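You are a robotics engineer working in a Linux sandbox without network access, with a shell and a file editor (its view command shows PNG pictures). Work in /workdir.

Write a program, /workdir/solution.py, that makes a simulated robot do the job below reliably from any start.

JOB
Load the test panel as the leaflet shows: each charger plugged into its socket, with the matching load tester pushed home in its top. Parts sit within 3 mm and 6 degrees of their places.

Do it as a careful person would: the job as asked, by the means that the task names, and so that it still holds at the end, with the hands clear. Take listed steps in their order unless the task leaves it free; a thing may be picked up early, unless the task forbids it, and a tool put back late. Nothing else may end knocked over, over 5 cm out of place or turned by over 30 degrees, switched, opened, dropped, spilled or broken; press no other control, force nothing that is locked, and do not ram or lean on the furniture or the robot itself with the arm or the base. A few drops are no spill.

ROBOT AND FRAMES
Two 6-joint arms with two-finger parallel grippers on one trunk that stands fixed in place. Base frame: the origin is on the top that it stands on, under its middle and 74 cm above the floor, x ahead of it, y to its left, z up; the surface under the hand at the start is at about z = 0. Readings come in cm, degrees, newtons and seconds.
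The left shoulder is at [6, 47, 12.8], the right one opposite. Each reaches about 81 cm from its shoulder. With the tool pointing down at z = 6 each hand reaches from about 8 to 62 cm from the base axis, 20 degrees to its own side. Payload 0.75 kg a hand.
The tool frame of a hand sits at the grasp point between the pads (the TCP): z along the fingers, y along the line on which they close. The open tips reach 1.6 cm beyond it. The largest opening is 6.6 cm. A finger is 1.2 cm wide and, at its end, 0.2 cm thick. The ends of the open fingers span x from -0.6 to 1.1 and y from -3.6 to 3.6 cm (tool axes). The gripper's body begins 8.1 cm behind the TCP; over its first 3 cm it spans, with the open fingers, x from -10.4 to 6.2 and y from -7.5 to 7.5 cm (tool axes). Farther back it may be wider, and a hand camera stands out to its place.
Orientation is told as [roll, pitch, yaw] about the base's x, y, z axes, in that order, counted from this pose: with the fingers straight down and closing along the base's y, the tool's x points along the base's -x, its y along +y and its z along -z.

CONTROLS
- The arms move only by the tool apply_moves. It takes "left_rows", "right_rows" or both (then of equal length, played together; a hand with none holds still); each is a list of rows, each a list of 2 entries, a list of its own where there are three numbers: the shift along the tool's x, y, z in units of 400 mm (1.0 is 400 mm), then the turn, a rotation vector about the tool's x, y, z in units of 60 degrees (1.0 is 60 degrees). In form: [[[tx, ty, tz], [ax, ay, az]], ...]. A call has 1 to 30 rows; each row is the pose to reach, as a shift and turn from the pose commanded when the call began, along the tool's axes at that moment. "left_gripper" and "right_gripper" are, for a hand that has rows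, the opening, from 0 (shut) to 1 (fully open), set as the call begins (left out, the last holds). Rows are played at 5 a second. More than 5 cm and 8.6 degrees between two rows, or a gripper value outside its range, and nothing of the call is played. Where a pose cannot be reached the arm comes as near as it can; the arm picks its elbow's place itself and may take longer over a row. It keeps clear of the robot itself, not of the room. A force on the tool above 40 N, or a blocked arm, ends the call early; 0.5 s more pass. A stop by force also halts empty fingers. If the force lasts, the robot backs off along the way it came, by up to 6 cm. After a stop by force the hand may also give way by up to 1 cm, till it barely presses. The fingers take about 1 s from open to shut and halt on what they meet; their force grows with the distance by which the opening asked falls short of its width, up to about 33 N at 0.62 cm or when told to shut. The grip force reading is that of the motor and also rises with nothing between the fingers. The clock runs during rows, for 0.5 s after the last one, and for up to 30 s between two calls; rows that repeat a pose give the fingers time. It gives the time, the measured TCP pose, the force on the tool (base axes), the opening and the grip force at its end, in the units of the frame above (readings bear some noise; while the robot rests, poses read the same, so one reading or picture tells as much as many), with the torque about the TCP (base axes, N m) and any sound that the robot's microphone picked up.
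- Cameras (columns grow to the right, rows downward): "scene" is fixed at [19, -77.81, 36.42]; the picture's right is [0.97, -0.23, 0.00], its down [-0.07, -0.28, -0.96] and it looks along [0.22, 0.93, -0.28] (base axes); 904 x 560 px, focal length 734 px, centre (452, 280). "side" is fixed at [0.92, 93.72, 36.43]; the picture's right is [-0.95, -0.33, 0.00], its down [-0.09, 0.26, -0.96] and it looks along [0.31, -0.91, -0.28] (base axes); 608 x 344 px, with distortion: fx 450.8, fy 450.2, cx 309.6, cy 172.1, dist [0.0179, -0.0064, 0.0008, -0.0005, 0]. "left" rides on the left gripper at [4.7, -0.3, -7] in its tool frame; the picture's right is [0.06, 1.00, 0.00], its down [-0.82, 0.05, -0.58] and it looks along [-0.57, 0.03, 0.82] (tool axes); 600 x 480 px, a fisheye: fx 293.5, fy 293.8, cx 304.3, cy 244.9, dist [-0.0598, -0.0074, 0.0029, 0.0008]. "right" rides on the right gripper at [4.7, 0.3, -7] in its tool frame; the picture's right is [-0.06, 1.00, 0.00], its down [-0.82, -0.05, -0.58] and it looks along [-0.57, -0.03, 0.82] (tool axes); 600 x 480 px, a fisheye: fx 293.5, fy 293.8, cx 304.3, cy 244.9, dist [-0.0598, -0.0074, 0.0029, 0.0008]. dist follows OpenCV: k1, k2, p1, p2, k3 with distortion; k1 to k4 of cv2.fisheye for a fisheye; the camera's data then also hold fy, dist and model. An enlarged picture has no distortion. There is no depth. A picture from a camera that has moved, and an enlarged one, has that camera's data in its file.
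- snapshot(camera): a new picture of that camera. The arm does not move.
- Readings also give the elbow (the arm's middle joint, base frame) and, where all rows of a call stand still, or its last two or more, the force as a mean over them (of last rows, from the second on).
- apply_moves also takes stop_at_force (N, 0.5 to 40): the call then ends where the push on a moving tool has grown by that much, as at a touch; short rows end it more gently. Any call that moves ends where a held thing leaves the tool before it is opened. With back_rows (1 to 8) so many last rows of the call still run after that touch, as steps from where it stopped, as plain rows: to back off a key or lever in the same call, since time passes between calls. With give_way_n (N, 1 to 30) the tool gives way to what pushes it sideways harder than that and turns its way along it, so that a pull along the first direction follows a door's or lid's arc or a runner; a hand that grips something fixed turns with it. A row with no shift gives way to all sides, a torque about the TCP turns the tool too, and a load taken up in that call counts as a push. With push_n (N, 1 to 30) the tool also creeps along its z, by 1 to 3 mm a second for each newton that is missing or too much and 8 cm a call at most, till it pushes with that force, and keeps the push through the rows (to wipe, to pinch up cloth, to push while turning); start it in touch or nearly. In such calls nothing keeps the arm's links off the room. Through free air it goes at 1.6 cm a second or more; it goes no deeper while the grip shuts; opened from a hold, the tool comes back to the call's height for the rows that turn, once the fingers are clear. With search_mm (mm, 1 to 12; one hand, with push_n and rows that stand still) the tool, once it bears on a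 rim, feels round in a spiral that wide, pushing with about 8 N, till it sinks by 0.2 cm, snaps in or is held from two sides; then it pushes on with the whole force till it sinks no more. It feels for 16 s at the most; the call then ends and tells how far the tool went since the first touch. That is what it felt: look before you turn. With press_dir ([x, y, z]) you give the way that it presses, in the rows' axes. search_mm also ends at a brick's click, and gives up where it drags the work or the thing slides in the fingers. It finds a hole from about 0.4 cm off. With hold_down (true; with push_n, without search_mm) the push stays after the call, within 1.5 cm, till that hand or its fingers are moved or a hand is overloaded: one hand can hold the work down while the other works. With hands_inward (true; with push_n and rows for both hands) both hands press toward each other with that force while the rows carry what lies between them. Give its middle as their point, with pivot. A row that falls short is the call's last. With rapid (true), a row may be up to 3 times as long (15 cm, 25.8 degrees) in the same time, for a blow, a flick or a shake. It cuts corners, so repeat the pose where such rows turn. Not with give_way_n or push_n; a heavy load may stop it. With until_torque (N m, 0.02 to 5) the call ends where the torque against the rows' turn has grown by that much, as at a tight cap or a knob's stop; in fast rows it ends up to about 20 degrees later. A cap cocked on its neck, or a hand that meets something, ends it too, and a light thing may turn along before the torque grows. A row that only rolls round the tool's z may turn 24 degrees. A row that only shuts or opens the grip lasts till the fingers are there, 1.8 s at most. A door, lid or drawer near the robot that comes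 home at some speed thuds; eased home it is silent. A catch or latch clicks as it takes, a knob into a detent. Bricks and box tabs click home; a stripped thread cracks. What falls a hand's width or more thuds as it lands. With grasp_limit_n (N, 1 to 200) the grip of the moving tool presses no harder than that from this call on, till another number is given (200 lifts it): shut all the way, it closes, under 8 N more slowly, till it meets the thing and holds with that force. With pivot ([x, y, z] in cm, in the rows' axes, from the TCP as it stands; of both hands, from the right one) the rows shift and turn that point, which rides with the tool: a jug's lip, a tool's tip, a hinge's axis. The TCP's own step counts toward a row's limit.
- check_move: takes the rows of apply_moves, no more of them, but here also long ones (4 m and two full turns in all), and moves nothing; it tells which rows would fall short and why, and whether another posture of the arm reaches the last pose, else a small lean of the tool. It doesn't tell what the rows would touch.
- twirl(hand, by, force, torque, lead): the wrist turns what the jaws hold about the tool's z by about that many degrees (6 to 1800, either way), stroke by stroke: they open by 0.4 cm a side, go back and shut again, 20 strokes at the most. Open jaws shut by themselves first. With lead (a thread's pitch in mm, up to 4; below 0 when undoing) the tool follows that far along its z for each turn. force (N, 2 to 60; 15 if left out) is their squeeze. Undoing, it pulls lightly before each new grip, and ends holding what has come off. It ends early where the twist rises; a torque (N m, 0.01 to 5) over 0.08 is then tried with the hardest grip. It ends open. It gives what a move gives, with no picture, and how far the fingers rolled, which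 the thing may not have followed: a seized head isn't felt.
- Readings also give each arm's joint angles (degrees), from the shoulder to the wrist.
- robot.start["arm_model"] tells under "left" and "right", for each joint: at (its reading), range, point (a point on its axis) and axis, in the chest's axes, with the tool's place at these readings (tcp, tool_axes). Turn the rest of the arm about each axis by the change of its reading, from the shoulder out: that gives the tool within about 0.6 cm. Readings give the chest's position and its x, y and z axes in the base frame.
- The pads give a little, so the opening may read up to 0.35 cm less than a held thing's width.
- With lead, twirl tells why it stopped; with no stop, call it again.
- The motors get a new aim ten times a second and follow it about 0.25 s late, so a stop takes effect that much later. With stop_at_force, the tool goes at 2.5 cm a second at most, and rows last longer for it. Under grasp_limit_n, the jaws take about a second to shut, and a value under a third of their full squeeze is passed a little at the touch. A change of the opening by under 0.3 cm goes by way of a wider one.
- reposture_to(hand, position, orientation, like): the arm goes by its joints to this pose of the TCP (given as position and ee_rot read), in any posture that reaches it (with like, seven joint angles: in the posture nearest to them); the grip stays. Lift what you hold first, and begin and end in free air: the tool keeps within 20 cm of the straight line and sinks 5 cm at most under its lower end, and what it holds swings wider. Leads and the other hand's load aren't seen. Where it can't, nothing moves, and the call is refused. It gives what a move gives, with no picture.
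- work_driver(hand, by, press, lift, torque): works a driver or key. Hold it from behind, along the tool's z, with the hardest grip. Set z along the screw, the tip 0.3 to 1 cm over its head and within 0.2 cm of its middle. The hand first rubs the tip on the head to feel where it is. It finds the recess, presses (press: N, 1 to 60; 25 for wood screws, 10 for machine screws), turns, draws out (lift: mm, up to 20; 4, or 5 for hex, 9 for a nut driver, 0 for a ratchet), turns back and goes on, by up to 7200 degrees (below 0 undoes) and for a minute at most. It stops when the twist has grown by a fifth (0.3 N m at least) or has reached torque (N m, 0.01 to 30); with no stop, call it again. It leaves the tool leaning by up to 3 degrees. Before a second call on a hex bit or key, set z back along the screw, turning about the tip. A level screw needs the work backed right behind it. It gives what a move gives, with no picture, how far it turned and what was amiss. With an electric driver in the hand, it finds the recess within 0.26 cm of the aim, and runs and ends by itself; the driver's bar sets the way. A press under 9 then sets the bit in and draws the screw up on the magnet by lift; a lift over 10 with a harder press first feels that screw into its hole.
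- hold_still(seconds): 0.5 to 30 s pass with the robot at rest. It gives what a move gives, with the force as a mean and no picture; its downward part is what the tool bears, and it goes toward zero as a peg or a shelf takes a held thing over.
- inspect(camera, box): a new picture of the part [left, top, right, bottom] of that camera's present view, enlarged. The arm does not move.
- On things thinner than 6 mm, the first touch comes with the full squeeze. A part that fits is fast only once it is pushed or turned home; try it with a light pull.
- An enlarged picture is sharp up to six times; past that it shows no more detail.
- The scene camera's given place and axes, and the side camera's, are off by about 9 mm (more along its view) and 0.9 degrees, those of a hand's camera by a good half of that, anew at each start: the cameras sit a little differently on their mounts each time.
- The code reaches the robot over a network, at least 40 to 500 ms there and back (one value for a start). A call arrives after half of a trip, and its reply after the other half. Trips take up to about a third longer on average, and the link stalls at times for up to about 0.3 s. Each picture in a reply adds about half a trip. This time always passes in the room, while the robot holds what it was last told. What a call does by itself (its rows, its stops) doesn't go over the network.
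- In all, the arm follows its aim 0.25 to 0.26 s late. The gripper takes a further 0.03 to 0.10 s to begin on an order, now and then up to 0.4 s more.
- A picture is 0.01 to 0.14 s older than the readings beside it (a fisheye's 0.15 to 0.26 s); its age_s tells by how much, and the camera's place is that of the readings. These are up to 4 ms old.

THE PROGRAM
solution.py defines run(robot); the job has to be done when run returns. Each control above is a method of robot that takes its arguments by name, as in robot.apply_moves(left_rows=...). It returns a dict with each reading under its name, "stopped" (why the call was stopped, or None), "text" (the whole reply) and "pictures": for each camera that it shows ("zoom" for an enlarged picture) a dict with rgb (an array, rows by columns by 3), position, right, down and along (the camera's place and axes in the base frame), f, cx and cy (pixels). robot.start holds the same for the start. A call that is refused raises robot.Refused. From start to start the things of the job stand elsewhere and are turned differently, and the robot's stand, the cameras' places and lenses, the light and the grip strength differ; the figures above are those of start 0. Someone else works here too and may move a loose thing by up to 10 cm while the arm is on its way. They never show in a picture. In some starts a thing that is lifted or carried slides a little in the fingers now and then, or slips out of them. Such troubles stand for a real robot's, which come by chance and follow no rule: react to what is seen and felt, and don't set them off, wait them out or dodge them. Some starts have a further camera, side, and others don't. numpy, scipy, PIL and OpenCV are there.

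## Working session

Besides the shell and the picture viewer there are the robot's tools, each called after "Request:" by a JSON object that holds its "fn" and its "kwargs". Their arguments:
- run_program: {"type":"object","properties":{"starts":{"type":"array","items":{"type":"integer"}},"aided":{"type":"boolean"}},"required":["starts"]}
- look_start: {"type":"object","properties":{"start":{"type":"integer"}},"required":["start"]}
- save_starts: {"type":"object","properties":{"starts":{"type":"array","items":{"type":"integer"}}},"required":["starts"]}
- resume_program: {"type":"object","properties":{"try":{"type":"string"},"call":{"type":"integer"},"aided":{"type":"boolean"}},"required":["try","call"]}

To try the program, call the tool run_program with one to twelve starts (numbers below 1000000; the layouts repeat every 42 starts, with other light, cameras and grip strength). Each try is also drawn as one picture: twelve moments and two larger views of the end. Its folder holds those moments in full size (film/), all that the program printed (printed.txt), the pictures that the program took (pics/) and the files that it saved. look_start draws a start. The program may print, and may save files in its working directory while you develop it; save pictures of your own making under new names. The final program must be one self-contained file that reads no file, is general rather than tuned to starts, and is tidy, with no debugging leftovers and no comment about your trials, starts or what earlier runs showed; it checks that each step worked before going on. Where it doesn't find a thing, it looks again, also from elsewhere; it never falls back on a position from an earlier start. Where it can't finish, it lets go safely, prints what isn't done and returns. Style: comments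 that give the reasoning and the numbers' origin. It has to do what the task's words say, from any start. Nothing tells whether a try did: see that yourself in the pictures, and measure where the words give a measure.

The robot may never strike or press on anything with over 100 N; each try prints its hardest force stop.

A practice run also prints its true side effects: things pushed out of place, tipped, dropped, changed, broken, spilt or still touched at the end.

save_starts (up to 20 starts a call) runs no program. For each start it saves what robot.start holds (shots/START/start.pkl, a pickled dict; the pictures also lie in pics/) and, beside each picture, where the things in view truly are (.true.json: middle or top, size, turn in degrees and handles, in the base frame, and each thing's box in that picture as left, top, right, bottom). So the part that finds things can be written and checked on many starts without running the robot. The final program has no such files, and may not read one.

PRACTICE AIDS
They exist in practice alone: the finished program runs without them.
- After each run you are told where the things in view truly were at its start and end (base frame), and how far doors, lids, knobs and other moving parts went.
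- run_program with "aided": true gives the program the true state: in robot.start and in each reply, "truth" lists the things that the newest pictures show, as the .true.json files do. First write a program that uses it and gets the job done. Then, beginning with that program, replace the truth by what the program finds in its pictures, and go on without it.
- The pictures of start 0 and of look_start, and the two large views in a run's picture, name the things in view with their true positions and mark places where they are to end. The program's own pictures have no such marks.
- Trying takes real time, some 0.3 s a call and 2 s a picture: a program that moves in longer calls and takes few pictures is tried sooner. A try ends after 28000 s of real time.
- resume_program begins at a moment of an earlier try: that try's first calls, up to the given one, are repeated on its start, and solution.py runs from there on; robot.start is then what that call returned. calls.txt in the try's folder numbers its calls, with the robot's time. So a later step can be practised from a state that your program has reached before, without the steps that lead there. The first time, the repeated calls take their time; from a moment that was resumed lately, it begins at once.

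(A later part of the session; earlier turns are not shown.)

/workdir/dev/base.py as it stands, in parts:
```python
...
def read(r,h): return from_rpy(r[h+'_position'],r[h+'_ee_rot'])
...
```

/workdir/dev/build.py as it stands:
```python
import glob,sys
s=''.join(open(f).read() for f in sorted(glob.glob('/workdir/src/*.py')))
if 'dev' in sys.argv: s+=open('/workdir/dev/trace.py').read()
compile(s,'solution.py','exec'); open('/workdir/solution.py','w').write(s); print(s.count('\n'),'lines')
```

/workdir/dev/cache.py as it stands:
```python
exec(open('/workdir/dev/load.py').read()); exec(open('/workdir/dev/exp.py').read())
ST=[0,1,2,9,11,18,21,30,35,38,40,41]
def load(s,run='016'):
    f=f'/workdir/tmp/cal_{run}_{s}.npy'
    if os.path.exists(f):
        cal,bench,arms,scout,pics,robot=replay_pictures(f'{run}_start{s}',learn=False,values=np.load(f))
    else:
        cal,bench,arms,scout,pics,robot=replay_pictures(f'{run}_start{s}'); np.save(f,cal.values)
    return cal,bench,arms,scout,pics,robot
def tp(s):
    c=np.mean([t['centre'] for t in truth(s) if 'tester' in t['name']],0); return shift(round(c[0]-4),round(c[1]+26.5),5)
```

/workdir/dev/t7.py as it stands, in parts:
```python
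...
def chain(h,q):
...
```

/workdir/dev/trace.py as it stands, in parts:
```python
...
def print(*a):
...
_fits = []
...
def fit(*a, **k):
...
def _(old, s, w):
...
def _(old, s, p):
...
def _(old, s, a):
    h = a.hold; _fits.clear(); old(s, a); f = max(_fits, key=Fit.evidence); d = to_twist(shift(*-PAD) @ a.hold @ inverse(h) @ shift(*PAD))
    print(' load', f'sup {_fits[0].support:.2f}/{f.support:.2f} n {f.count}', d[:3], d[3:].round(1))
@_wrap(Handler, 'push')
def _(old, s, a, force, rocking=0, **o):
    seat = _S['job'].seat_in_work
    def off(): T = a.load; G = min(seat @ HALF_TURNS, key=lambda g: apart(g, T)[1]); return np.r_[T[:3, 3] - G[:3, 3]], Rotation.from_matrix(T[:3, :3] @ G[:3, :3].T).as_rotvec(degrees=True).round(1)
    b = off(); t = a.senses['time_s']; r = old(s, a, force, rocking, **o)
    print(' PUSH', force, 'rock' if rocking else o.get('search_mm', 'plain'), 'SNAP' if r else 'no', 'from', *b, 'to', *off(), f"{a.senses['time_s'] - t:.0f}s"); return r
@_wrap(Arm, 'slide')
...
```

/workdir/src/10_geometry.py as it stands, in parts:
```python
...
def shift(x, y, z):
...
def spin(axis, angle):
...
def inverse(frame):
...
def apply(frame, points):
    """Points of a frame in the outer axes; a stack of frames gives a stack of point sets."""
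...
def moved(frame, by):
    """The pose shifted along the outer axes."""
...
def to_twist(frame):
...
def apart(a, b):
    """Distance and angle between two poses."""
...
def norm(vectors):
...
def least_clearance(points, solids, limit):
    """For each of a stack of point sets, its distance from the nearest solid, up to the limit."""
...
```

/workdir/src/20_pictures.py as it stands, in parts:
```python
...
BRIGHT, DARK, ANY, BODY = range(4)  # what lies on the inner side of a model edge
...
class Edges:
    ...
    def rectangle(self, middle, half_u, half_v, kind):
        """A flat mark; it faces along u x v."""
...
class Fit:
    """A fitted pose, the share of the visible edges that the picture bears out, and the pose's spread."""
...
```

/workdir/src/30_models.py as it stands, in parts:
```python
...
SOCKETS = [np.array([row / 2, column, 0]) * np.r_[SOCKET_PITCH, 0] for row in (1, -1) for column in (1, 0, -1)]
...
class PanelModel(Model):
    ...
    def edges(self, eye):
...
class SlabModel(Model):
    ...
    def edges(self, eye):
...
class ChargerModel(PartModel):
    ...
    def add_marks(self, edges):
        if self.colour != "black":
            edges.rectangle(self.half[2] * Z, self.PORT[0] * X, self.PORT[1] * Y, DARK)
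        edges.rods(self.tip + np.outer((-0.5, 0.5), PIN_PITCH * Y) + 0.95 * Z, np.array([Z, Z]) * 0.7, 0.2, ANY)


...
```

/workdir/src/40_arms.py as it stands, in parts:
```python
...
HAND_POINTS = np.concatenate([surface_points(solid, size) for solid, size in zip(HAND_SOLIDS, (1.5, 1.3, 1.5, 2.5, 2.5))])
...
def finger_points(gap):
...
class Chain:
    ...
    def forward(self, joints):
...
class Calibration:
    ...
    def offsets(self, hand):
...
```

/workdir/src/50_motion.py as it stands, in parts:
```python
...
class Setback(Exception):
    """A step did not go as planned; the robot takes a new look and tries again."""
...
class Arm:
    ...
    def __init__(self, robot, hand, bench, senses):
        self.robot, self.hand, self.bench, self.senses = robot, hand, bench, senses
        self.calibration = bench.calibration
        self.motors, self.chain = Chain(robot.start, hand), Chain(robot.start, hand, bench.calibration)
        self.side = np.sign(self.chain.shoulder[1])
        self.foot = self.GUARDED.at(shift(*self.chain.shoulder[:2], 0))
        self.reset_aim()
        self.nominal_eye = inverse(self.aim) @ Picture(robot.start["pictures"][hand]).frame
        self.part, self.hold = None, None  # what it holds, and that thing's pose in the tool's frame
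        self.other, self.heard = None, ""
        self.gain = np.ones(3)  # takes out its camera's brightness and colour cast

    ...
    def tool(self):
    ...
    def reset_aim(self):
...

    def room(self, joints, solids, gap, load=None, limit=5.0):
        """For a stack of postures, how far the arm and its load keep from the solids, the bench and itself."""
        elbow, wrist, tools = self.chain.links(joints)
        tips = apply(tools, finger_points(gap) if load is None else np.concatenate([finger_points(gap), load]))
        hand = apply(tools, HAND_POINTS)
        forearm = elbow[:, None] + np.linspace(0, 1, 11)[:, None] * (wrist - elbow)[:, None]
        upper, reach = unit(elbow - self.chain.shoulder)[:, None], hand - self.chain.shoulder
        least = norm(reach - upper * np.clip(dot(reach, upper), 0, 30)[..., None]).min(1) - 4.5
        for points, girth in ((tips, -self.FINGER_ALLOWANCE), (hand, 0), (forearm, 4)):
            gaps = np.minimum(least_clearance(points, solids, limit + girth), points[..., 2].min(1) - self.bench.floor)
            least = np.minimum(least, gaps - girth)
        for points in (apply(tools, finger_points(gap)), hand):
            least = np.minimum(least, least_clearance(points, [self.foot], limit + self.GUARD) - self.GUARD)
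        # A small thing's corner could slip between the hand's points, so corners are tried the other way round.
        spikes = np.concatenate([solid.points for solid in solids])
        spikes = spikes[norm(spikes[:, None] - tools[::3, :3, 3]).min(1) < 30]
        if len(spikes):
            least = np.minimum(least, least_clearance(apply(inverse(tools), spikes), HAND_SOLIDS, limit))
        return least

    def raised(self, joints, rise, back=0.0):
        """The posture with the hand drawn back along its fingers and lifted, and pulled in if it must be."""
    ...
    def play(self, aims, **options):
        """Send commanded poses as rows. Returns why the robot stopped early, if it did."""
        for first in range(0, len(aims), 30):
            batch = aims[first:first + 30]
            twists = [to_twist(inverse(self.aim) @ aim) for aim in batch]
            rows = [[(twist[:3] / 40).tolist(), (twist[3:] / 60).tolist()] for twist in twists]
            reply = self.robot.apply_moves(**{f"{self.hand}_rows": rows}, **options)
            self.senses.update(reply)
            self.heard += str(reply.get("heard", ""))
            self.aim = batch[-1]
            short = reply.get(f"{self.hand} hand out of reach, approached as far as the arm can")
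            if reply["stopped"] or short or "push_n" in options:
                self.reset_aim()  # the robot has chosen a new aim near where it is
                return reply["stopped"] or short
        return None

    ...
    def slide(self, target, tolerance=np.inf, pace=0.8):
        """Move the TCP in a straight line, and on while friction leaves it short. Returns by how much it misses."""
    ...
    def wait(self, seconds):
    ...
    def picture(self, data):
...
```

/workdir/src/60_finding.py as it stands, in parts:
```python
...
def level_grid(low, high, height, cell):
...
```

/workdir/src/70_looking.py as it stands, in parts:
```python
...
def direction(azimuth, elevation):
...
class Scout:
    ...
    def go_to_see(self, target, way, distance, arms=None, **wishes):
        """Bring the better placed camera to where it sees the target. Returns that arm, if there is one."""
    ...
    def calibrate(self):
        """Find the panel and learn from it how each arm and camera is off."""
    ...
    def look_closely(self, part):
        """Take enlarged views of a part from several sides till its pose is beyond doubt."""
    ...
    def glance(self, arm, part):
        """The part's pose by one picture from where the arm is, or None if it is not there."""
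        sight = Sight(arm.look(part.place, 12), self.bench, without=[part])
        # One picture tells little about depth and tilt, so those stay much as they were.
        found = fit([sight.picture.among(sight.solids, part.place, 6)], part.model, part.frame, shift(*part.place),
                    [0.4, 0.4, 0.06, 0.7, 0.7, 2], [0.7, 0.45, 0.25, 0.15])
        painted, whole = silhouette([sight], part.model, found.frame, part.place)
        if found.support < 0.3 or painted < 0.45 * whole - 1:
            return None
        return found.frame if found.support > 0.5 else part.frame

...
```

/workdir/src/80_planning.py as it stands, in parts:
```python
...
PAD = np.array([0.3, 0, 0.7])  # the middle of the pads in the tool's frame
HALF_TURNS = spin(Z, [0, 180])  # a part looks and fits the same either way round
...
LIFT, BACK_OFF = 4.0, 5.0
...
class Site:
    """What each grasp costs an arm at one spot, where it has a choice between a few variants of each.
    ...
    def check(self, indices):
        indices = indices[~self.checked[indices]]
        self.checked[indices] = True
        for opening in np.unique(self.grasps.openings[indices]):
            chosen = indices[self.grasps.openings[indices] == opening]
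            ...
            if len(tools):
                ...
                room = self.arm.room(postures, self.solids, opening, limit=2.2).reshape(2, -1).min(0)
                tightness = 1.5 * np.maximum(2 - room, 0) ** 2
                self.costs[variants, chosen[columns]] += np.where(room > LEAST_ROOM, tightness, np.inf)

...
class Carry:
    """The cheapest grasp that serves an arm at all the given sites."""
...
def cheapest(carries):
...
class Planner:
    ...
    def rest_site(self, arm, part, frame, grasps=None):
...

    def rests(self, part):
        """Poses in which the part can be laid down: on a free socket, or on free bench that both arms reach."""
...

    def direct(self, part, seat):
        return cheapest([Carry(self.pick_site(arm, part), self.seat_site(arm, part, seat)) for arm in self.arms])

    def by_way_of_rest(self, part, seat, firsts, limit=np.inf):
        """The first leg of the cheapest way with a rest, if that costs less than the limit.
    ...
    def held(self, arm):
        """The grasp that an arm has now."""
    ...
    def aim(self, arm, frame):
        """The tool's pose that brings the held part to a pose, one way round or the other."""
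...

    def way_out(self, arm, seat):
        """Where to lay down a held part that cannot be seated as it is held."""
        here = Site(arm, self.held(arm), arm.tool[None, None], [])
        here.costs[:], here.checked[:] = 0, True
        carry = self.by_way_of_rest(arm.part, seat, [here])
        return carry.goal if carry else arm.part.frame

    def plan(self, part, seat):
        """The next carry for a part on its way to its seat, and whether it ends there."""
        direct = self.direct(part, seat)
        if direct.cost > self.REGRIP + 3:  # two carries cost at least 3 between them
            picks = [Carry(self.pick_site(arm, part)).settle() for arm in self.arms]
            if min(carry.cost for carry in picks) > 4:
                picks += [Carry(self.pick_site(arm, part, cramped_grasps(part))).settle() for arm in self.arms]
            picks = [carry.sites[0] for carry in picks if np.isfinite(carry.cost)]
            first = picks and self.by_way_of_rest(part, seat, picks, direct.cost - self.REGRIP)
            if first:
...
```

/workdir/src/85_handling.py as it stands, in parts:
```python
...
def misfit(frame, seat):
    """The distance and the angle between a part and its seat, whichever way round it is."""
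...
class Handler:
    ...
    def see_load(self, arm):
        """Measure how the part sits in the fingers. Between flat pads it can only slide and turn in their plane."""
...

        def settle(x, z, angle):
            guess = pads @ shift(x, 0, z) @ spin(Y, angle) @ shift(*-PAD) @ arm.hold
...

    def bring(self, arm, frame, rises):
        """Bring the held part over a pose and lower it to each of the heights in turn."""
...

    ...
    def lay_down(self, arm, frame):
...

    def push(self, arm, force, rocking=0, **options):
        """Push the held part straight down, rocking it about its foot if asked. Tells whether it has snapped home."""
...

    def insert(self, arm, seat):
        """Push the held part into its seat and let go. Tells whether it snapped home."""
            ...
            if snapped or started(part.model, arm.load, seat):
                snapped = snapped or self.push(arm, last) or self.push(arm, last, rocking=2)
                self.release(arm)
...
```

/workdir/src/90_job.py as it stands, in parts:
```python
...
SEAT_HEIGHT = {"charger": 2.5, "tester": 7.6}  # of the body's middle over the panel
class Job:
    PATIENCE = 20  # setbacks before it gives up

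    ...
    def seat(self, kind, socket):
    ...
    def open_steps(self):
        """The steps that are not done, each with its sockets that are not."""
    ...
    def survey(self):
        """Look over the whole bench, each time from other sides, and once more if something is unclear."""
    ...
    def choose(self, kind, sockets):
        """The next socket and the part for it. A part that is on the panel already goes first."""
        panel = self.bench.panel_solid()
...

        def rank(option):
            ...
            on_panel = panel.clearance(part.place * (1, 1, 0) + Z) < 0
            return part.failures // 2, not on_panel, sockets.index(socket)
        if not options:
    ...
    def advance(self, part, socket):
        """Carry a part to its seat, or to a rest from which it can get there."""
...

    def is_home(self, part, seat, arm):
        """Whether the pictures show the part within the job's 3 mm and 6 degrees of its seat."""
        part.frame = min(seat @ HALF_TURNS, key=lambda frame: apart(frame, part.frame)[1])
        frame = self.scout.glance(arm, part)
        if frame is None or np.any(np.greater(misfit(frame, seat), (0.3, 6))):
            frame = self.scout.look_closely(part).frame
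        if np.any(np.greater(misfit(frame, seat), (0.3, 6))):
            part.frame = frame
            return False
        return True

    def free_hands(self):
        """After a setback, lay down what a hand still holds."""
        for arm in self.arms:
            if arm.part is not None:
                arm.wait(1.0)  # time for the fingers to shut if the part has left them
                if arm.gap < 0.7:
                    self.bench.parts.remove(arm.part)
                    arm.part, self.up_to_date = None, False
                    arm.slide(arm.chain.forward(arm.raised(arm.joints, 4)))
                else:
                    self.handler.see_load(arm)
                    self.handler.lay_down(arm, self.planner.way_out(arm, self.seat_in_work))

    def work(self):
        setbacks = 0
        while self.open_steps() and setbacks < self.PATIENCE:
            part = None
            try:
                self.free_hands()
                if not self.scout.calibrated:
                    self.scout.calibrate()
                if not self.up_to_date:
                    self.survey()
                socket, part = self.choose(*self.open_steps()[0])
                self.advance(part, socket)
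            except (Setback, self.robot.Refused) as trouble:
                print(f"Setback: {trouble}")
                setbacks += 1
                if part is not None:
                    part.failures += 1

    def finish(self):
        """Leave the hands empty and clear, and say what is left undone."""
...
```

```bash
cd /workdir; cat > dev/v3.py <<'E'
import pickle,numpy as np
for rim in (False,True):
    res=pickle.load(open(f'/workdir/tmp/v2_{rim}.pkl','rb'))
    def old(F):
        f=F[0]
        if f[0]<0.6: f=max(F[:25],key=lambda f:(f[0]-.35)*f[1]**.5)
        return f
    def first(F): return F[0]
    def mk(sel,margin,trig,pen):
        def r(F):
            if F[0][0]>trig: return F[0]
            def sc(f): return f[0]-pen*min(np.hypot(f[2],f[3]),abs(f[4])/20)
            f=max(F[sel],key=sc)
            return f if sc(f)>sc(F[0])+margin else F[0]
        return r
    rules={'old':old,'first':first}
    for nm,sel in (('A',slice(1,25)),('B',slice(25,35))):
        for margin in (0.0,0.05,0.12):
            for trig in (0.6,1):
                for pen in (0,0.3): rules[f'{nm} m{margin} t{trig} p{pen}']=mk(sel,margin,trig,pen)
    slips=list(dict.fromkeys(k[2] for k in res))
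    print('rim',rim,slips, len(res)//len(slips))
    for nm,r in rules.items():
        print(f'{nm:22}',[sum(r(v[2])[5]>0.5 for k,v in res.items() if k[2]==s) for s in slips])
E
python3 dev/v3.py
```

```text
rim False [(0, 0, 0), (0, 0, 10), (0, 0, -10), (0, 0, 20), (0, 0, -20), (0.5, 0, 0), (-0.5, 0, 0), (0, -0.7, 0)] 53
old                    [np.int64(3), np.int64(2), np.int64(2), np.int64(2), np.int64(11), np.int64(1), np.int64(2), np.int64(3)]
first                  [np.int64(0), np.int64(1), np.int64(2), np.int64(13), np.int64(22), np.int64(1), np.int64(1), np.int64(0)]
A m0.0 t0.6 p0         [np.int64(3), np.int64(1), np.int64(2), np.int64(3), np.int64(12), np.int64(2), np.int64(3), np.int64(2)]
A m0.0 t0.6 p0.3       [np.int64(0), np.int64(0), np.int64(2), np.int64(1), np.int64(7), np.int64(0), np.int64(2), np.int64(0)]
A m0.0 t1 p0           [np.int64(4), np.int64(1), np.int64(6), np.int64(2), np.int64(9), np.int64(4), np.int64(3), np.int64(2)]
A m0.0 t1 p0.3         [np.int64(0), np.int64(0), np.int64(0), np.int64(0), np.int64(2), np.int64(0), np.int64(2), np.int64(0)]
A m0.05 t0.6 p0        [np.int64(2), np.int64(1), np.int64(2), np.int64(3), np.int64(12), np.int64(1), np.int64(2), np.int64(0)]
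A m0.05 t0.6 p0.3      [np.int64(0), np.int64(0), np.int64(2), np.int64(2), np.int64(7), np.int64(0), np.int64(2), np.int64(0)]
A m0.05 t1 p0          [np.int64(3), np.int64(1), np.int64(2), np.int64(3), np.int64(9), np.int64(1), np.int64(2), np.int64(0)]
A m0.05 t1 p0.3        [np.int64(0), np.int64(0), np.int64(0), np.int64(2), np.int64(3), np.int64(0), np.int64(2), np.int64(0)]
A m0.12 t0.6 p0        [np.int64(1), np.int64(1), np.int64(2), np.int64(3), np.int64(12), np.int64(0), np.int64(1), np.int64(0)]
A m0.12 t0.6 p0.3      [np.int64(0), np.int64(0), np.int64(2), np.int64(2), np.int64(8), np.int64(0), np.int64(1), np.int64(0)]
A m0.12 t1 p0          [np.int64(1), np.int64(1), np.int64(0), np.int64(3), np.int64(12), np.int64(0), np.int64(1), np.int64(0)]
A m0.12 t1 p0.3        [np.int64(0), np.int64(0), np.int64(0), np.int64(2), np.int64(6), np.int64(0), np.int64(0), np.int64(0)]
B m0.0 t0.6 p0         [np.int64(3), np.int64(3), np.int64(4), np.int64(2), np.int64(7), np.int64(0), np.int64(3), np.int64(2)]
B m0.0 t0.6 p0.3       [np.int64(0), np.int64(0), np.int64(2), np.int64(1), np.int64(7), np.int64(0), np.int64(1), np.int64(0)]
B m0.0 t1 p0           [np.int64(6), np.int64(3), np.int64(7), np.int64(1), np.int64(5), np.int64(0), np.int64(5), np.int64(4)]
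B m0.0 t1 p0.3         [np.int64(0), np.int64(0), np.int64(0), np.int64(0), np.int64(3), np.int64(0), np.int64(0), np.int64(0)]
B m0.05 t0.6 p0        [np.int64(2), np.int64(2), np.int64(3), np.int64(2), np.int64(7), np.int64(0), np.int64(2), np.int64(2)]
B m0.05 t0.6 p0.3      [np.int64(0), np.int64(0), np.int64(2), np.int64(2), np.int64(7), np.int64(0), np.int64(1), np.int64(0)]
B m0.05 t1 p0          [np.int64(2), np.int64(2), np.int64(2), np.int64(2), np.int64(5), np.int64(0), np.int64(3), np.int64(3)]
B m0.05 t1 p0.3        [np.int64(0), np.int64(0), np.int64(0), np.int64(2), np.int64(4), np.int64(0), np.int64(0), np.int64(0)]
B m0.12 t0.6 p0        [np.int64(1), np.int64(1), np.int64(2), np.int64(2), np.int64(8), np.int64(0), np.int64(2), np.int64(1)]
B m0.12 t0.6 p0.3      [np.int64(0), np.int64(0), np.int64(2), np.int64(2), np.int64(8), np.int64(0), np.int64(1), np.int64(0)]
B m0.12 t1 p0          [np.int64(1), np.int64(1), np.int64(0), np.int64(2), np.int64(8), np.int64(0), np.int64(2), np.int64(1)]
B m0.12 t1 p0.3        [np.int64(0), np.int64(0), np.int64(0), np.int64(2), np.int64(6), np.int64(0), np.int64(0), np.int64(0)]
rim True [(0, 0, 0), (0, 0, 10), (0, 0, -10), (0, 0, 20), (0, 0, -20), (0.5, 0, 0), (-0.5, 0, 0), (0, -0.7, 0)] 53
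old                    [np.int64(2), np.int64(2), np.int64(1), np.int64(2), np.int64(5), np.int64(1), np.int64(4), np.int64(3)]
first                  [np.int64(0), np.int64(1), np.int64(0), np.int64(18), np.int64(23), np.int64(2), np.int64(7), np.int64(0)]
A m0.0 t0.6 p0         [np.int64(4), np.int64(0), np.int64(2), np.int64(3), np.int64(6), np.int64(3), np.int64(5), np.int64(4)]
A m0.0 t0.6 p0.3       [np.int64(0), np.int64(0), np.int64(1), np.int64(1), np.int64(3), np.int64(0), np.int64(1), np.int64(0)]
A m0.0 t1 p0           [np.int64(4), np.int64(0), np.int64(2), np.int64(2), np.int64(6), np.int64(3), np.int64(4), np.int64(4)]
A m0.0 t1 p0.3         [np.int64(0), np.int64(0), np.int64(1), np.int64(0), np.int64(1), np.int64(0), np.int64(0), np.int64(0)]
A m0.05 t0.6 p0        [np.int64(0), np.int64(0), np.int64(2), np.int64(3), np.int64(6), np.int64(1), np.int64(3), np.int64(1)]
A m0.05 t0.6 p0.3      [np.int64(0), np.int64(0), np.int64(1), np.int64(2), np.int64(3), np.int64(0), np.int64(1), np.int64(0)]
A m0.05 t1 p0          [np.int64(0), np.int64(0), np.int64(2), np.int64(3), np.int64(6), np.int64(1), np.int64(3), np.int64(1)]
A m0.05 t1 p0.3        [np.int64(0), np.int64(0), np.int64(1), np.int64(2), np.int64(3), np.int64(0), np.int64(0), np.int64(0)]
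A m0.12 t0.6 p0        [np.int64(0), np.int64(0), np.int64(0), np.int64(3), np.int64(6), np.int64(1), np.int64(1), np.int64(0)]
A m0.12 t0.6 p0.3      [np.int64(0), np.int64(0), np.int64(0), np.int64(2), np.int64(4), np.int64(0), np.int64(1), np.int64(0)]
A m0.12 t1 p0          [np.int64(0), np.int64(0), np.int64(0), np.int64(3), np.int64(6), np.int64(1), np.int64(1), np.int64(0)]
A m0.12 t1 p0.3        [np.int64(0), np.int64(0), np.int64(0), np.int64(2), np.int64(4), np.int64(0), np.int64(0), np.int64(0)]
B m0.0 t0.6 p0         [np.int64(4), np.int64(3), np.int64(5), np.int64(2), np.int64(3), np.int64(0), np.int64(3), np.int64(1)]
B m0.0 t0.6 p0.3       [np.int64(0), np.int64(1), np.int64(1), np.int64(1), np.int64(3), np.int64(0), np.int64(1), np.int64(0)]
B m0.0 t1 p0           [np.int64(4), np.int64(3), np.int64(5), np.int64(1), np.int64(3), np.int64(0), np.int64(2), np.int64(1)]
B m0.0 t1 p0.3         [np.int64(0), np.int64(1), np.int64(1), np.int64(0), np.int64(2), np.int64(0), np.int64(0), np.int64(0)]
B m0.05 t0.6 p0        [np.int64(0), np.int64(0), np.int64(2), np.int64(2), np.int64(3), np.int64(0), np.int64(1), np.int64(0)]
B m0.05 t0.6 p0.3      [np.int64(0), np.int64(0), np.int64(0), np.int64(2), np.int64(3), np.int64(0), np.int64(1), np.int64(0)]
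B m0.05 t1 p0          [np.int64(0), np.int64(0), np.int64(2), np.int64(2), np.int64(3), np.int64(0), np.int64(1), np.int64(0)]
B m0.05 t1 p0.3        [np.int64(0), np.int64(0), np.int64(0), np.int64(2), np.int64(3), np.int64(0), np.int64(0), np.int64(0)]
B m0.12 t0.6 p0        [np.int64(0), np.int64(0), np.int64(0), np.int64(2), np.int64(4), np.int64(0), np.int64(2), np.int64(0)]
B m0.12 t0.6 p0.3      [np.int64(0), np.int64(0), np.int64(0), np.int64(2), np.int64(4), np.int64(0), np.int64(1), np.int64(0)]
B m0.12 t1 p0          [np.int64(0), np.int64(0), np.int64(0), np.int64(2), np.int64(4), np.int64(0), np.int64(2), np.int64(0)]
B m0.12 t1 p0.3        [np.int64(0), np.int64(0), np.int64(0), np.int64(2), np.int64(4), np.int64(0), np.int64(0), np.int64(0)]
```

```bash
cd /workdir; python3 - <<'E'
import re
def sub(f,a,b,n=1):
    s=open(f).read(); assert s.count(a)>=1,(f,a); assert n!=1 or s.count(a)==1,(f,a,s.count(a)); open(f,'w').write(s.replace(a,b))
# port rim on black
sub('src/30_models.py','''        if self.colour != "black":
            edges.rectangle(self.half[2] * Z, self.PORT[0] * X, self.PORT[1] * Y, DARK)
''','''        # The port is dark and has a light rim, whose outer edge is the clearer one on a black body.
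        port, kind = (self.PORT + 0.07, BRIGHT) if self.colour == "black" else (self.PORT, DARK)
        edges.rectangle(self.half[2] * Z, port[0] * X, port[1] * Y, kind)
''')
# in-hand fit
s=open('src/85_handling.py').read()
a=s.index('        def settle(x, z, angle):'); b=s.index('    def bring(')
s=s[:a]+'''        def plausibility(found):
            """Seen from its end, a part that has both turned and slid can look unmoved; a slip is one or the other."""
            slip = to_twist(inverse(pads) @ found.frame @ inverse(picture.tool @ arm.hold) @ pads)
            return found.support - 0.3 * min(norm(slip[:3]), abs(slip[4]) / 20)
        slips = [*spin(Y, np.arange(-30, 31, 10)), shift(0.6, 0, 0), shift(-0.6, 0, 0), shift(0, 0, 0.7), shift(0, 0, 1.4)]
        found = max((fit([picture], model, pads @ slip @ shift(*-PAD) @ arm.hold, pads, [0.6, 0.1, 0.6, 2.5, 10, 3],
                         [0.5, 0.3, 0.18, 0.1]) for slip in slips), key=plausibility)
        if found.support > 0.4:
            arm.hold = inverse(picture.tool) @ found.frame

'''+s[b:]
a=s.index('    def push('); b=s.index('    def insert(')
s=s[:a]+'''    def push(self, arm, force, **options):
        """Push the held part straight down. Tells whether it has snapped home."""
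        arm.play([arm.aim] * 5, push_n=force, press_dir=(-arm.aim[2, :3]).tolist(), **options)
        return arm.heard.rfind("snap") > arm.heard.rfind("pop")

'''+s[b:]
s=s.replace(" or self.push(arm, last, rocking=2)","")
open('src/85_handling.py','w').write(s)
sub('dev/trace.py',"def _(old, s, a, force, rocking=0, **o):","def _(old, s, a, force, **o):")
sub('dev/trace.py',"r = old(s, a, force, rocking, **o)","r = old(s, a, force, **o)")
sub('dev/trace.py',"'rock' if rocking else o.get('search_mm', 'plain')","o.get('search_mm', 'plain')")
sub('dev/trace.py',"f = max(_fits, key=Fit.evidence); d =","f = min(_fits, key=lambda f: sum(apart(f.frame, a.load))); d =")
sub('dev/trace.py',"{_fits[0].support:.2f}/{f.support:.2f}","{_fits[3].support:.2f}/{f.support:.2f}")
# glance
sub('src/70_looking.py',"        if found.support < 0.3 or painted < 0.45 * whole - 1:\n","        if found.support < (0.3 if painted > 0.45 * whole - 1 else 0.62):\n")
E
cat dev/t41.py; cat dev/e_guard.py | head -40
```

```text
exec(open('/workdir/dev/cache.py').read())
class R: pass
def world(s,seed=0):
    rng=np.random.default_rng(s+100*seed)
    robot=R(); robot.start=pickle.load(open(f'/workdir/shots/{s}/start.pkl','rb')); cal,bench,arms,scout=rig(robot)
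    P=tp(s); cal.values[-3:]=P[0,3],P[1,3],0; cal.knows_panel=True; bench.floor=0; th=truth(s)
    lf=([t for t in th if t['name']=='leaflet']+[dict(centre=(P[0,3]+32,P[1,3]),yaw=-90)])[0]; F=shift(*lf['centre'][:2],0)@spin(Z,lf['yaw']+90)@shift(-9.65,0,0)
    for m,T in zip(FURNITURE,(F,P@shift(4,27.5,-5),P@shift(4,-26.5,-5))): bench.furniture[m.name]=m.solid.at(T)
    bench.furniture['wall']=wall_at(F[0,3]+15)
    if os.path.exists(f'tmp/parts_{s}.pkl') and seed==0:
        bench.parts=[Part(MODELS[c],T) for c,T in pickle.load(open(f'tmp/parts_{s}.pkl','rb'))]
    else:
        for t in th:
            if 'charger' in t['name']:
                k=180*rng.integers(2); B=shift(*t['centre'])@spin(Z,t['yaw']-90)
                if t['tilt']<45: T=B@shift(0,0,.95)
                elif t['centre'][2]>2: T=B@spin(Z,k)@spin(X,90)@shift(0,0,.95)
                else: T=B@spin(Z,k)@spin(Y,90)@shift(0,0,.95)
                bench.parts.append(Part(MODELS[t['name'].split()[0]],T))
        for x in (-3.6,3.6):
            for y,c in ((5.3,'red'),(0,'blue'),(-5.3,'yellow')): bench.parts.append(Part(MODELS[c],P@shift(4+x,-26.5+y,-.8)))
    return cal,bench,arms
LAY=[dict(charger=MODELS[a],tester=MODELS[b]) for a,b in (('white','yellow'),('black','red'),('green','blue'),('green','blue'),('white','yellow'),('black','red'))]
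if __name__=='__main__':
  seed=int(sys.argv[1])
  for s in map(int,sys.argv[2:]):
    cal,bench,arms=world(s,seed); pl=Planner(arms,bench); t0=time.process_time(); out=[]
    for kind,h,order in (('charger',2.5,(2,1,0,5,4,3)),('tester',7.6,range(6))):
        for k in order:
            seat=cal.panel()@shift(*SOCKETS[k]+h*Z); cands=[p for p in bench.parts if p.model is LAY[k][kind] and p.socket is None]
            cands.sort(key=lambda p:pl.direct(p,seat).cost); txt='' if cands else '-'
            for p in cands:
                for n in range(3):
                    c,done=pl.plan(p,seat)
                    if c is None: txt+=f'FAIL{p.place.round()}'; break
                    p.frame=c.goal; sk=c.sites[0].variant(c.index)
                    txt+=c.arm.hand[0].upper()+('*' if sk else '')+(f'{angle_between(c.tool(-1)[:3,2],-Z):.0f}({c.cost:.0f})' if done else ('p' if p.place[2]>5 else 't')+f'({c.cost:.0f})')
                    if done: p.socket=k; break
                if p.socket is not None: break
            out.append(txt)
        out.append('|')
    print(s,tp(s)[:2,3],' '.join(out),round(time.process_time()-t0),flush=True)

import pickle
def run(robot):
    job=Job(robot); job.bench.floor=0; rng=np.random.default_rng(1); out=[]
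    for k in range(700):
        arm=job.arms[k%5==4]; trunk=k%5 in(2,3) or (k%10==9)
        centre=np.array([0,0,0.]) if trunk else arm.chain.shoulder*(1,1,0)
        for _ in range(200):
            az=rng.uniform(-100,100) if trunk else rng.uniform(-110,40)*arm.side
            out_dir=turn(az*Z)@X; z=rng.uniform(1.5,8) if rng.random()<.7 else rng.uniform(8,35)
            tilt=rng.uniform(0,70); R=turn(rng.uniform(0,360)*Z)@turn(tilt*Y)@turn((rng.choice([0,180])+rng.normal(0,25 if tilt>30 else 200))*Z)@HAND_DOWN
            tools=pose(R,centre+z*Z+np.outer(np.arange(30,8.5,-1),out_dir)); q=arm.chain.solve(tools)
            ok=(arm.reserve(q)>2)&(apart(arm.chain.forward(q),tools)[0]<.01); ok[1:]&=np.abs(np.diff(q,axis=0)).max(1)<12
            ok&=arm.room(q,job.bench.robot,5.6)>0
            n=len(ok) if ok.all() else ok.argmin()
            if n>=8: break
        mid=arm.raised(q[0],12)
        path=np.concatenate([np.linspace(arm.joints,mid,7)[1:],np.linspace(mid,q[0],3)[1:-1],q[:n]]); aims=arm.motors.forward(path)
        tw=to_twist(inverse(arm.aim)@aims)
        try: r=robot.check_move(**{arm.hand+'_rows':[[(t[:3]/40).tolist(),(t[3:]/60).tolist()] for t in tw]})['text']
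        except robot.Refused as e: r='REF'+str(e)
        out.append((arm.hand,trunk,path,r))
        if k%50==49: pickle.dump((robot.start,out),open('guard.pkl','wb'))
```

```bash
cd /workdir; cat > dev/sub.py <<'E'
def sub(f,a,b,n=1):
    f='/workdir/'+f; s=open(f).read(); assert s.count(a)>=1,(f,a); assert n!=1 or s.count(a)==1,(f,a,s.count(a)); open(f,'w').write(s.replace(a,b))
def cut(f,a,b,new):
    f='/workdir/'+f; s=open(f).read(); assert s.count(a)==1,(f,a,s.count(a)); i=s.index(a); j=s.index(b,i) if b else len(s); open(f,'w').write(s[:i]+new+s[j:])
E
python3 - <<'E'
exec(open('/workdir/dev/sub.py').read())
M='src/50_motion.py'
sub(M,'''        for points in (apply(tools, finger_points(gap)), hand):
            least = np.minimum(least, least_clearance(points, [self.foot], limit + self.GUARD) - self.GUARD)
''','''        least = np.minimum(least, self.foot_room(joints, gap))
''')
sub(M,'''    def room(self, joints, solids, gap''','''    def foot_room(self, joints, gap):
        """For a stack of postures, how far the hand keeps from the robot's own guard, which goes by the readings."""
        tools = self.motors.forward(joints - self.calibration.offsets(self.hand))
        points = apply(tools, np.concatenate([finger_points(gap), HAND_POINTS]))
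        return least_clearance(points, [self.foot], self.GUARD + 6) - self.GUARD

    def room(self, joints, solids, gap''')
sub(M,'''        self.reset_aim()
        self.nominal_eye''','''        self.wariness = 1.8  # the room it likes to keep from that guard; more once the guard has stopped it
        self.reset_aim()
        self.nominal_eye''')
sub(M,'''            if reply["stopped"] or short or''','''            self.wariness += 0.7 * ("robot's body" in str(short))
            if reply["stopped"] or short or''')
P='src/80_planning.py'
sub(P,'''                tightness = 1.5 * np.maximum(2 - room, 0) ** 2
''','''                foot_room = self.arm.foot_room(postures, opening).reshape(2, -1).min(0)
                tightness = 1.5 * np.maximum(2 - room, 0) ** 2 + 3 * np.maximum(self.arm.wariness - foot_room, 0)
''')
cut(P,'    def rests(self, part):','    def direct(','''    def rests(self, part, lean=0):
        """Poses in which the part can be laid down: on free bench that both arms reach, or on a free socket."""
        panel, solids = self.bench.calibration.panel(), self.bench.solids([part])
        spots = level_grid((10, -20), (46, 40), 0, 2).reshape(-1, 3)
        local = apply(inverse(panel), spots)
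        off_cable = (local[:, 0] < 0) | (local[:, 1] > 8)  # the panel's cable runs back and to the right
        spots = spots[off_cable & (least_clearance(spots[:, None] + Z, solids, 6) > 5.5)]
        places = []
        for spot in sorted(spots, key=lambda spot: abs(spot[1]) + 0.3 * spot[0]):
            if len(places) < 4 and all(norm(spot - other) > 7 for other in places):
                places.append(spot)
        if not lean:
            taken = [other.place for other in self.bench.parts if other is not part]
            places += [socket for socket in apply(panel, SOCKETS) if all(norm(socket - other) > 6 for other in taken)]
        sides = [spin(axis, 90 - lean) for axis in (Y, X)]
        return [moved(spin(Z, yaw) @ side, place - apply(side, part.model.points)[:, 2].min() * Z)
                for place in places for yaw in range(0, 360, 45) for side in sides]

''')
cut(P,'    def way_out(','    def plan(','''    def way_out(self, arm, seat):
        """Where to lay down a held part that cannot be seated as it is held.

        If the hand cannot lay it flat, it sets it down aslant, as low as it can, and the part tips flat from there.
        """
        here = Site(arm, self.held(arm), arm.tool[None, None], [])
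        here.costs[:], here.checked[:] = 0, True
        carry = self.by_way_of_rest(arm.part, seat, [here])
        for lean in (15, 30, 45, 60, 90):
            if carry is not None and np.isfinite(carry.cost):
                break
            carry = cheapest([Carry(self.rest_site(arm, arm.part, frame, here.grasps))
                              for frame in self.rests(arm.part, lean)])
        return carry.goal

''')
E
grep -n "def \|^class " src/80_planning.py | head -50
```

```text
12:def backed_off(tools, distance=BACK_OFF):
17:class Grasps:
20:    def __init__(self, rows):
24:def grasp_row(model, closing, coming, pad, shallow, play, cost):
30:def usual_grasps(model):
41:def cramped_grasps(part):
57:class Site:
64:    def __init__(self, arm, grasps, tools, solids, extra=0.0):
73:    def check(self, indices):
87:    def variant(self, index):
91:class Carry:
94:    def __init__(self, *sites):
98:    def totals(self):
101:    def settle(self):
112:    def grasp(self):
116:    def width(self):
120:    def opening(self):
123:    def tool(self, site):
128:    def goal(self):
133:def cheapest(carries):
138:class Planner:
143:    def __init__(self, arms, bench):
148:    def pick_site(self, arm, part, grasps=None):
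158:    def rest_site(self, arm, part, frame, grasps=None):
162:    def seat_site(self, arm, part, seat, grasps=None):
169:    def rests(self, part, lean=0):
187:    def direct(self, part, seat):
190:    def by_way_of_rest(self, part, seat, firsts, limit=np.inf):
213:    def held(self, arm):
217:    def aim(self, arm, frame):
224:    def way_out(self, arm, seat):
239:    def plan(self, part, seat):
```

```bash
cd /workdir; python3 - <<'E'
exec(open('/workdir/dev/sub.py').read())
J='src/90_job.py'
sub(J,"            return part.failures // 2, not on_panel, sockets.index(socket)","            return not on_panel, part.failures // 2, sockets.index(socket)")
sub(J,'''A part that is on the panel already goes first."""''','''One that lies on the panel is in the way, so it goes first."""''')
cut(J,'    def is_home(','    def finish(','''    def is_home(self, part, seat, arm):
        """Whether the pictures show the part within the job's 3 mm and 6 degrees of its seat.

        One picture will do for a part that has snapped, as that tells its height.
        """
        part.frame = min(seat @ HALF_TURNS, key=lambda frame: apart(frame, part.frame)[1])
        frame = self.scout.glance(arm, part) if part.snapped and arm else None
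        if frame is None or np.any(np.greater(misfit(frame, seat), (0.3, 6))):
            found = self.scout.look_closely(part)
            if found.merit < 0.42 or np.any(np.greater(misfit(found.frame, seat), (0.3, 6))):
                part.frame = found.frame
                return False
        return True

    def confirm(self):
        """A last look at the loaded panel. A tester that is home tells that its charger is, too."""
        middle = apply(self.bench.calibration.panel(), SEAT_HEIGHT["tester"] * Z)
        arm = self.scout.go_to_see(middle, direction(180, 60), 30)
        for part in self.bench.parts:
            if part.model.kind == "tester" and not self.is_home(part, self.seat("tester", part.socket), arm):
                part.socket = None
                raise Setback(f"the {part} is no longer home")

    def free_hands(self):
        """After a setback, lay down what a hand still holds."""
        for arm in self.arms:
            if arm.part is not None:
                arm.wait(1.0)  # time for the fingers to shut if the part has left them
                if arm.tool[2, 3] < 22:
                    arm.slide(arm.chain.forward(arm.raised(arm.joints, LIFT)))
                if arm.gap < 0.7:
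                    self.bench.parts.remove(arm.part)
                    arm.part, self.up_to_date = None, False
                else:
                    self.handler.see_load(arm)
                    self.handler.lay_down(arm, self.planner.way_out(arm, self.seat_in_work))

    def work(self):
        setbacks = 0
        while setbacks < self.PATIENCE:
            part = None
            try:
                self.free_hands()
                if not self.scout.calibrated:
                    self.scout.calibrate()
                if not self.up_to_date:
                    self.survey()
                if not self.open_steps():
                    self.confirm()
                    return
                socket, part = self.choose(*self.open_steps()[0])
                self.advance(part, socket)
            except (Setback, self.robot.Refused) as trouble:
                print(f"Setback: {trouble}")
                setbacks += 1
                if part is not None:
                    part.failures += 1

''')
sub(J,"PATIENCE = 20","PATIENCE = 25")
E
python3 dev/build.py dev; python3 dev/t41.py 0 40 0
```

```text
2193 lines
40 [33. 11.] L48(5) Lp(2)L12(2) L36(4) Lp(2)L12(2) L*36(10) Lp(2)L12(2) | R60(5) L18(2) R18(1) L36(3) R24(2) R12(1) | 14
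0 [33.  1.] L48(5) L12(1) L54(6) Lp(2)R18(2) L*36(6) L48(5) | R36(2) R18(1) R6(1) R24(1) R6(1) R0(1) | 5
```

Request:
{"fn": "run_program", "kwargs": {"starts": [90,95,98,100,109,114,99,101]}}

```text
start 90: the simulator could not run this start; take another

start 95: the simulator could not run this start; take another

start 98: the program ran to its end; ended at 2624 s after 971 calls; force stops 0; side effects: none; picture: runs/020_start98/film.png
truly, at the start (base frame, cm): white fast charger middle [20.0, 33.6, 1.4], turned -55.0 degrees; yellow load tester middle [40.6, -30.8, 3.8], turned -90.0 degrees; black fast charger middle [19.1, 17.7, 1.4], turned 86.0 degrees; red load tester middle [40.6, -20.2, 3.8], turned -90.0 degrees; green fast charger middle [47.9, 11.9, 1.4], turned -119.0 degrees; blue load tester middle [40.6, -25.5, 3.8], turned -90.0 degrees; green fast charger middle [49.4, 2.5, 1.4], turned 66.0 degrees; blue load tester middle [33.4, -25.5, 3.8], turned -90.0 degrees; white fast charger middle [46.3, 21.0, 1.4], turned 6.0 degrees; yellow load tester middle [33.4, -30.8, 3.8], turned -90.0 degrees; black fast charger middle [55.9, 27.9, 1.4], turned -41.0 degrees; red load tester middle [33.4, -20.2, 3.8], turned -90.0 degrees; leaflet middle [66.2, 0.4, 13.3], turned -87.0 degrees
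truly, at the end (base frame, cm): white fast charger middle [37.5, 9.0, 6.6], turned 90.0 degrees; yellow load tester middle [37.4, 9.1, 12.2], turned -90.0 degrees; black fast charger middle [28.5, -7.0, 6.6], turned 90.0 degrees; red load tester middle [37.5, 1.2, 12.4], turned -91.0 degrees; green fast charger middle [28.5, 9.0, 6.6], turned 90.0 degrees; blue load tester middle [28.5, 8.9, 12.2], turned -90.0 degrees; green fast charger middle [37.5, -6.9, 6.6], turned 90.0 degrees; blue load tester middle [37.5, -6.7, 12.2], turned 90.0 degrees; white fast charger middle [28.5, 1.1, 6.6], turned 90.0 degrees; yellow load tester middle [28.5, 1.1, 12.3], turned 90.0 degrees; black fast charger middle [37.5, 1.0, 6.8], turned 90.0 degrees; red load tester middle [28.5, -6.9, 12.2], turned 90.0 degrees

start 100: the simulator could not run this start; take another

start 109: the program ran to its end; ended at 1455 s after 481 calls; force stops 0; side effects: none; picture: runs/020_start109/film.png
truly, at the start (base frame, cm): white fast charger middle [19.0, 34.7, 1.4], turned 174.0 degrees; yellow load tester middle [35.6, -30.8, 3.8], turned -90.0 degrees; black fast charger middle [42.9, 26.5, 1.4], turned 72.0 degrees; red load tester middle [35.6, -20.2, 3.8], turned -90.0 degrees; green fast charger middle [16.7, 20.7, 1.4], turned -56.0 degrees; blue load tester middle [35.6, -25.5, 3.8], turned -90.0 degrees; green fast charger middle [42.1, 9.2, 1.4], turned -62.0 degrees; blue load tester middle [28.4, -25.5, 3.8], turned -90.0 degrees; white fast charger middle [39.8, 14.8, 1.4], turned 26.0 degrees; yellow load tester middle [28.4, -30.8, 3.8], turned -90.0 degrees; black fast charger middle [41.7, 43.0, 1.4], turned 64.0 degrees; red load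 tester middle [28.4, -20.2, 3.8], turned -90.0 degrees; leaflet middle [59.2, 2.7, 13.3], turned -89.0 degrees
truly, at the end (base frame, cm): white fast charger middle [23.5, 1.0, 6.6], turned 90.0 degrees; yellow load tester middle [23.5, 1.0, 12.2], turned 90.0 degrees; black fast charger middle [23.5, -7.0, 6.6], turned -90.0 degrees; red load tester middle [23.4, -6.9, 12.2], turned -90.0 degrees; green fast charger middle [32.5, -7.0, 6.6], turned 90.0 degrees; blue load tester middle [23.5, 9.0, 12.2], turned -90.0 degrees; green fast charger middle [23.5, 9.0, 6.6], turned 90.0 degrees; blue load tester middle [32.5, -6.9, 12.2], turned 90.0 degrees; white fast charger middle [32.5, 9.0, 6.6], turned 90.0 degrees; yellow load tester middle [32.4, 8.8, 12.2], turned 90.0 degrees; black fast charger middle [32.5, 1.0, 6.6], turned 90.0 degrees; red load tester middle [32.5, 1.0, 12.2], turned 91.0 degrees

start 114: the program ran to its end; ended at 1358 s after 500 calls; force stops 0; side effects: none; picture: runs/020_start114/film.png
truly, at the start (base frame, cm): white fast charger middle [33.5, 11.3, 2.7], turned -180.0 degrees; yellow load tester middle [30.6, -35.8, 3.8], turned -90.0 degrees; black fast charger middle [42.7, 30.1, 1.4], turned 11.0 degrees; red load tester middle [30.6, -25.2, 3.8], turned -90.0 degrees; green fast charger middle [29.4, 41.3, 1.4], turned 126.0 degrees; blue load tester middle [30.6, -30.5, 3.8], turned -90.0 degrees; green fast charger middle [37.4, -5.5, 1.4], turned -78.0 degrees; blue load tester middle [23.4, -30.5, 3.8], turned -90.0 degrees; white fast charger middle [11.9, 24.3, 1.4], turned 155.0 degrees; yellow load tester middle [23.4, -35.8, 3.8], turned -90.0 degrees; black fast charger middle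 [35.9, 2.3, 1.4], turned 2.0 degrees; red load tester middle [23.4, -25.2, 3.8], turned -90.0 degrees; leaflet middle [53.8, -2.5, 13.3], turned -89.0 degrees
truly, at the end (base frame, cm): white fast charger middle [27.5, 4.0, 6.6], turned 90.0 degrees; yellow load tester middle [27.5, 4.1, 12.2], turned -90.0 degrees; black fast charger middle [27.5, -4.0, 6.6], turned 90.0 degrees; red load tester middle [27.5, -4.0, 12.2], turned -90.0 degrees; green fast charger middle [27.5, -12.0, 6.6], turned 90.0 degrees; blue load tester middle [27.5, -11.9, 12.2], turned 90.0 degrees; green fast charger middle [18.5, 4.0, 6.6], turned 90.0 degrees; blue load tester middle [18.5, 4.0, 12.2], turned -90.0 degrees; white fast charger middle [18.5, -4.0, 6.6], turned 90.0 degrees; yellow load tester middle [18.5, -3.9, 12.2], turned 90.0 degrees; black fast charger middle [18.5, -12.0, 6.6], turned 90.0 degrees; red load tester middle [18.5, -11.9, 12.2], turned -91.0 degrees

start 99: the simulator could not run this start; take another

start 101: the simulator could not run this start; take another
```

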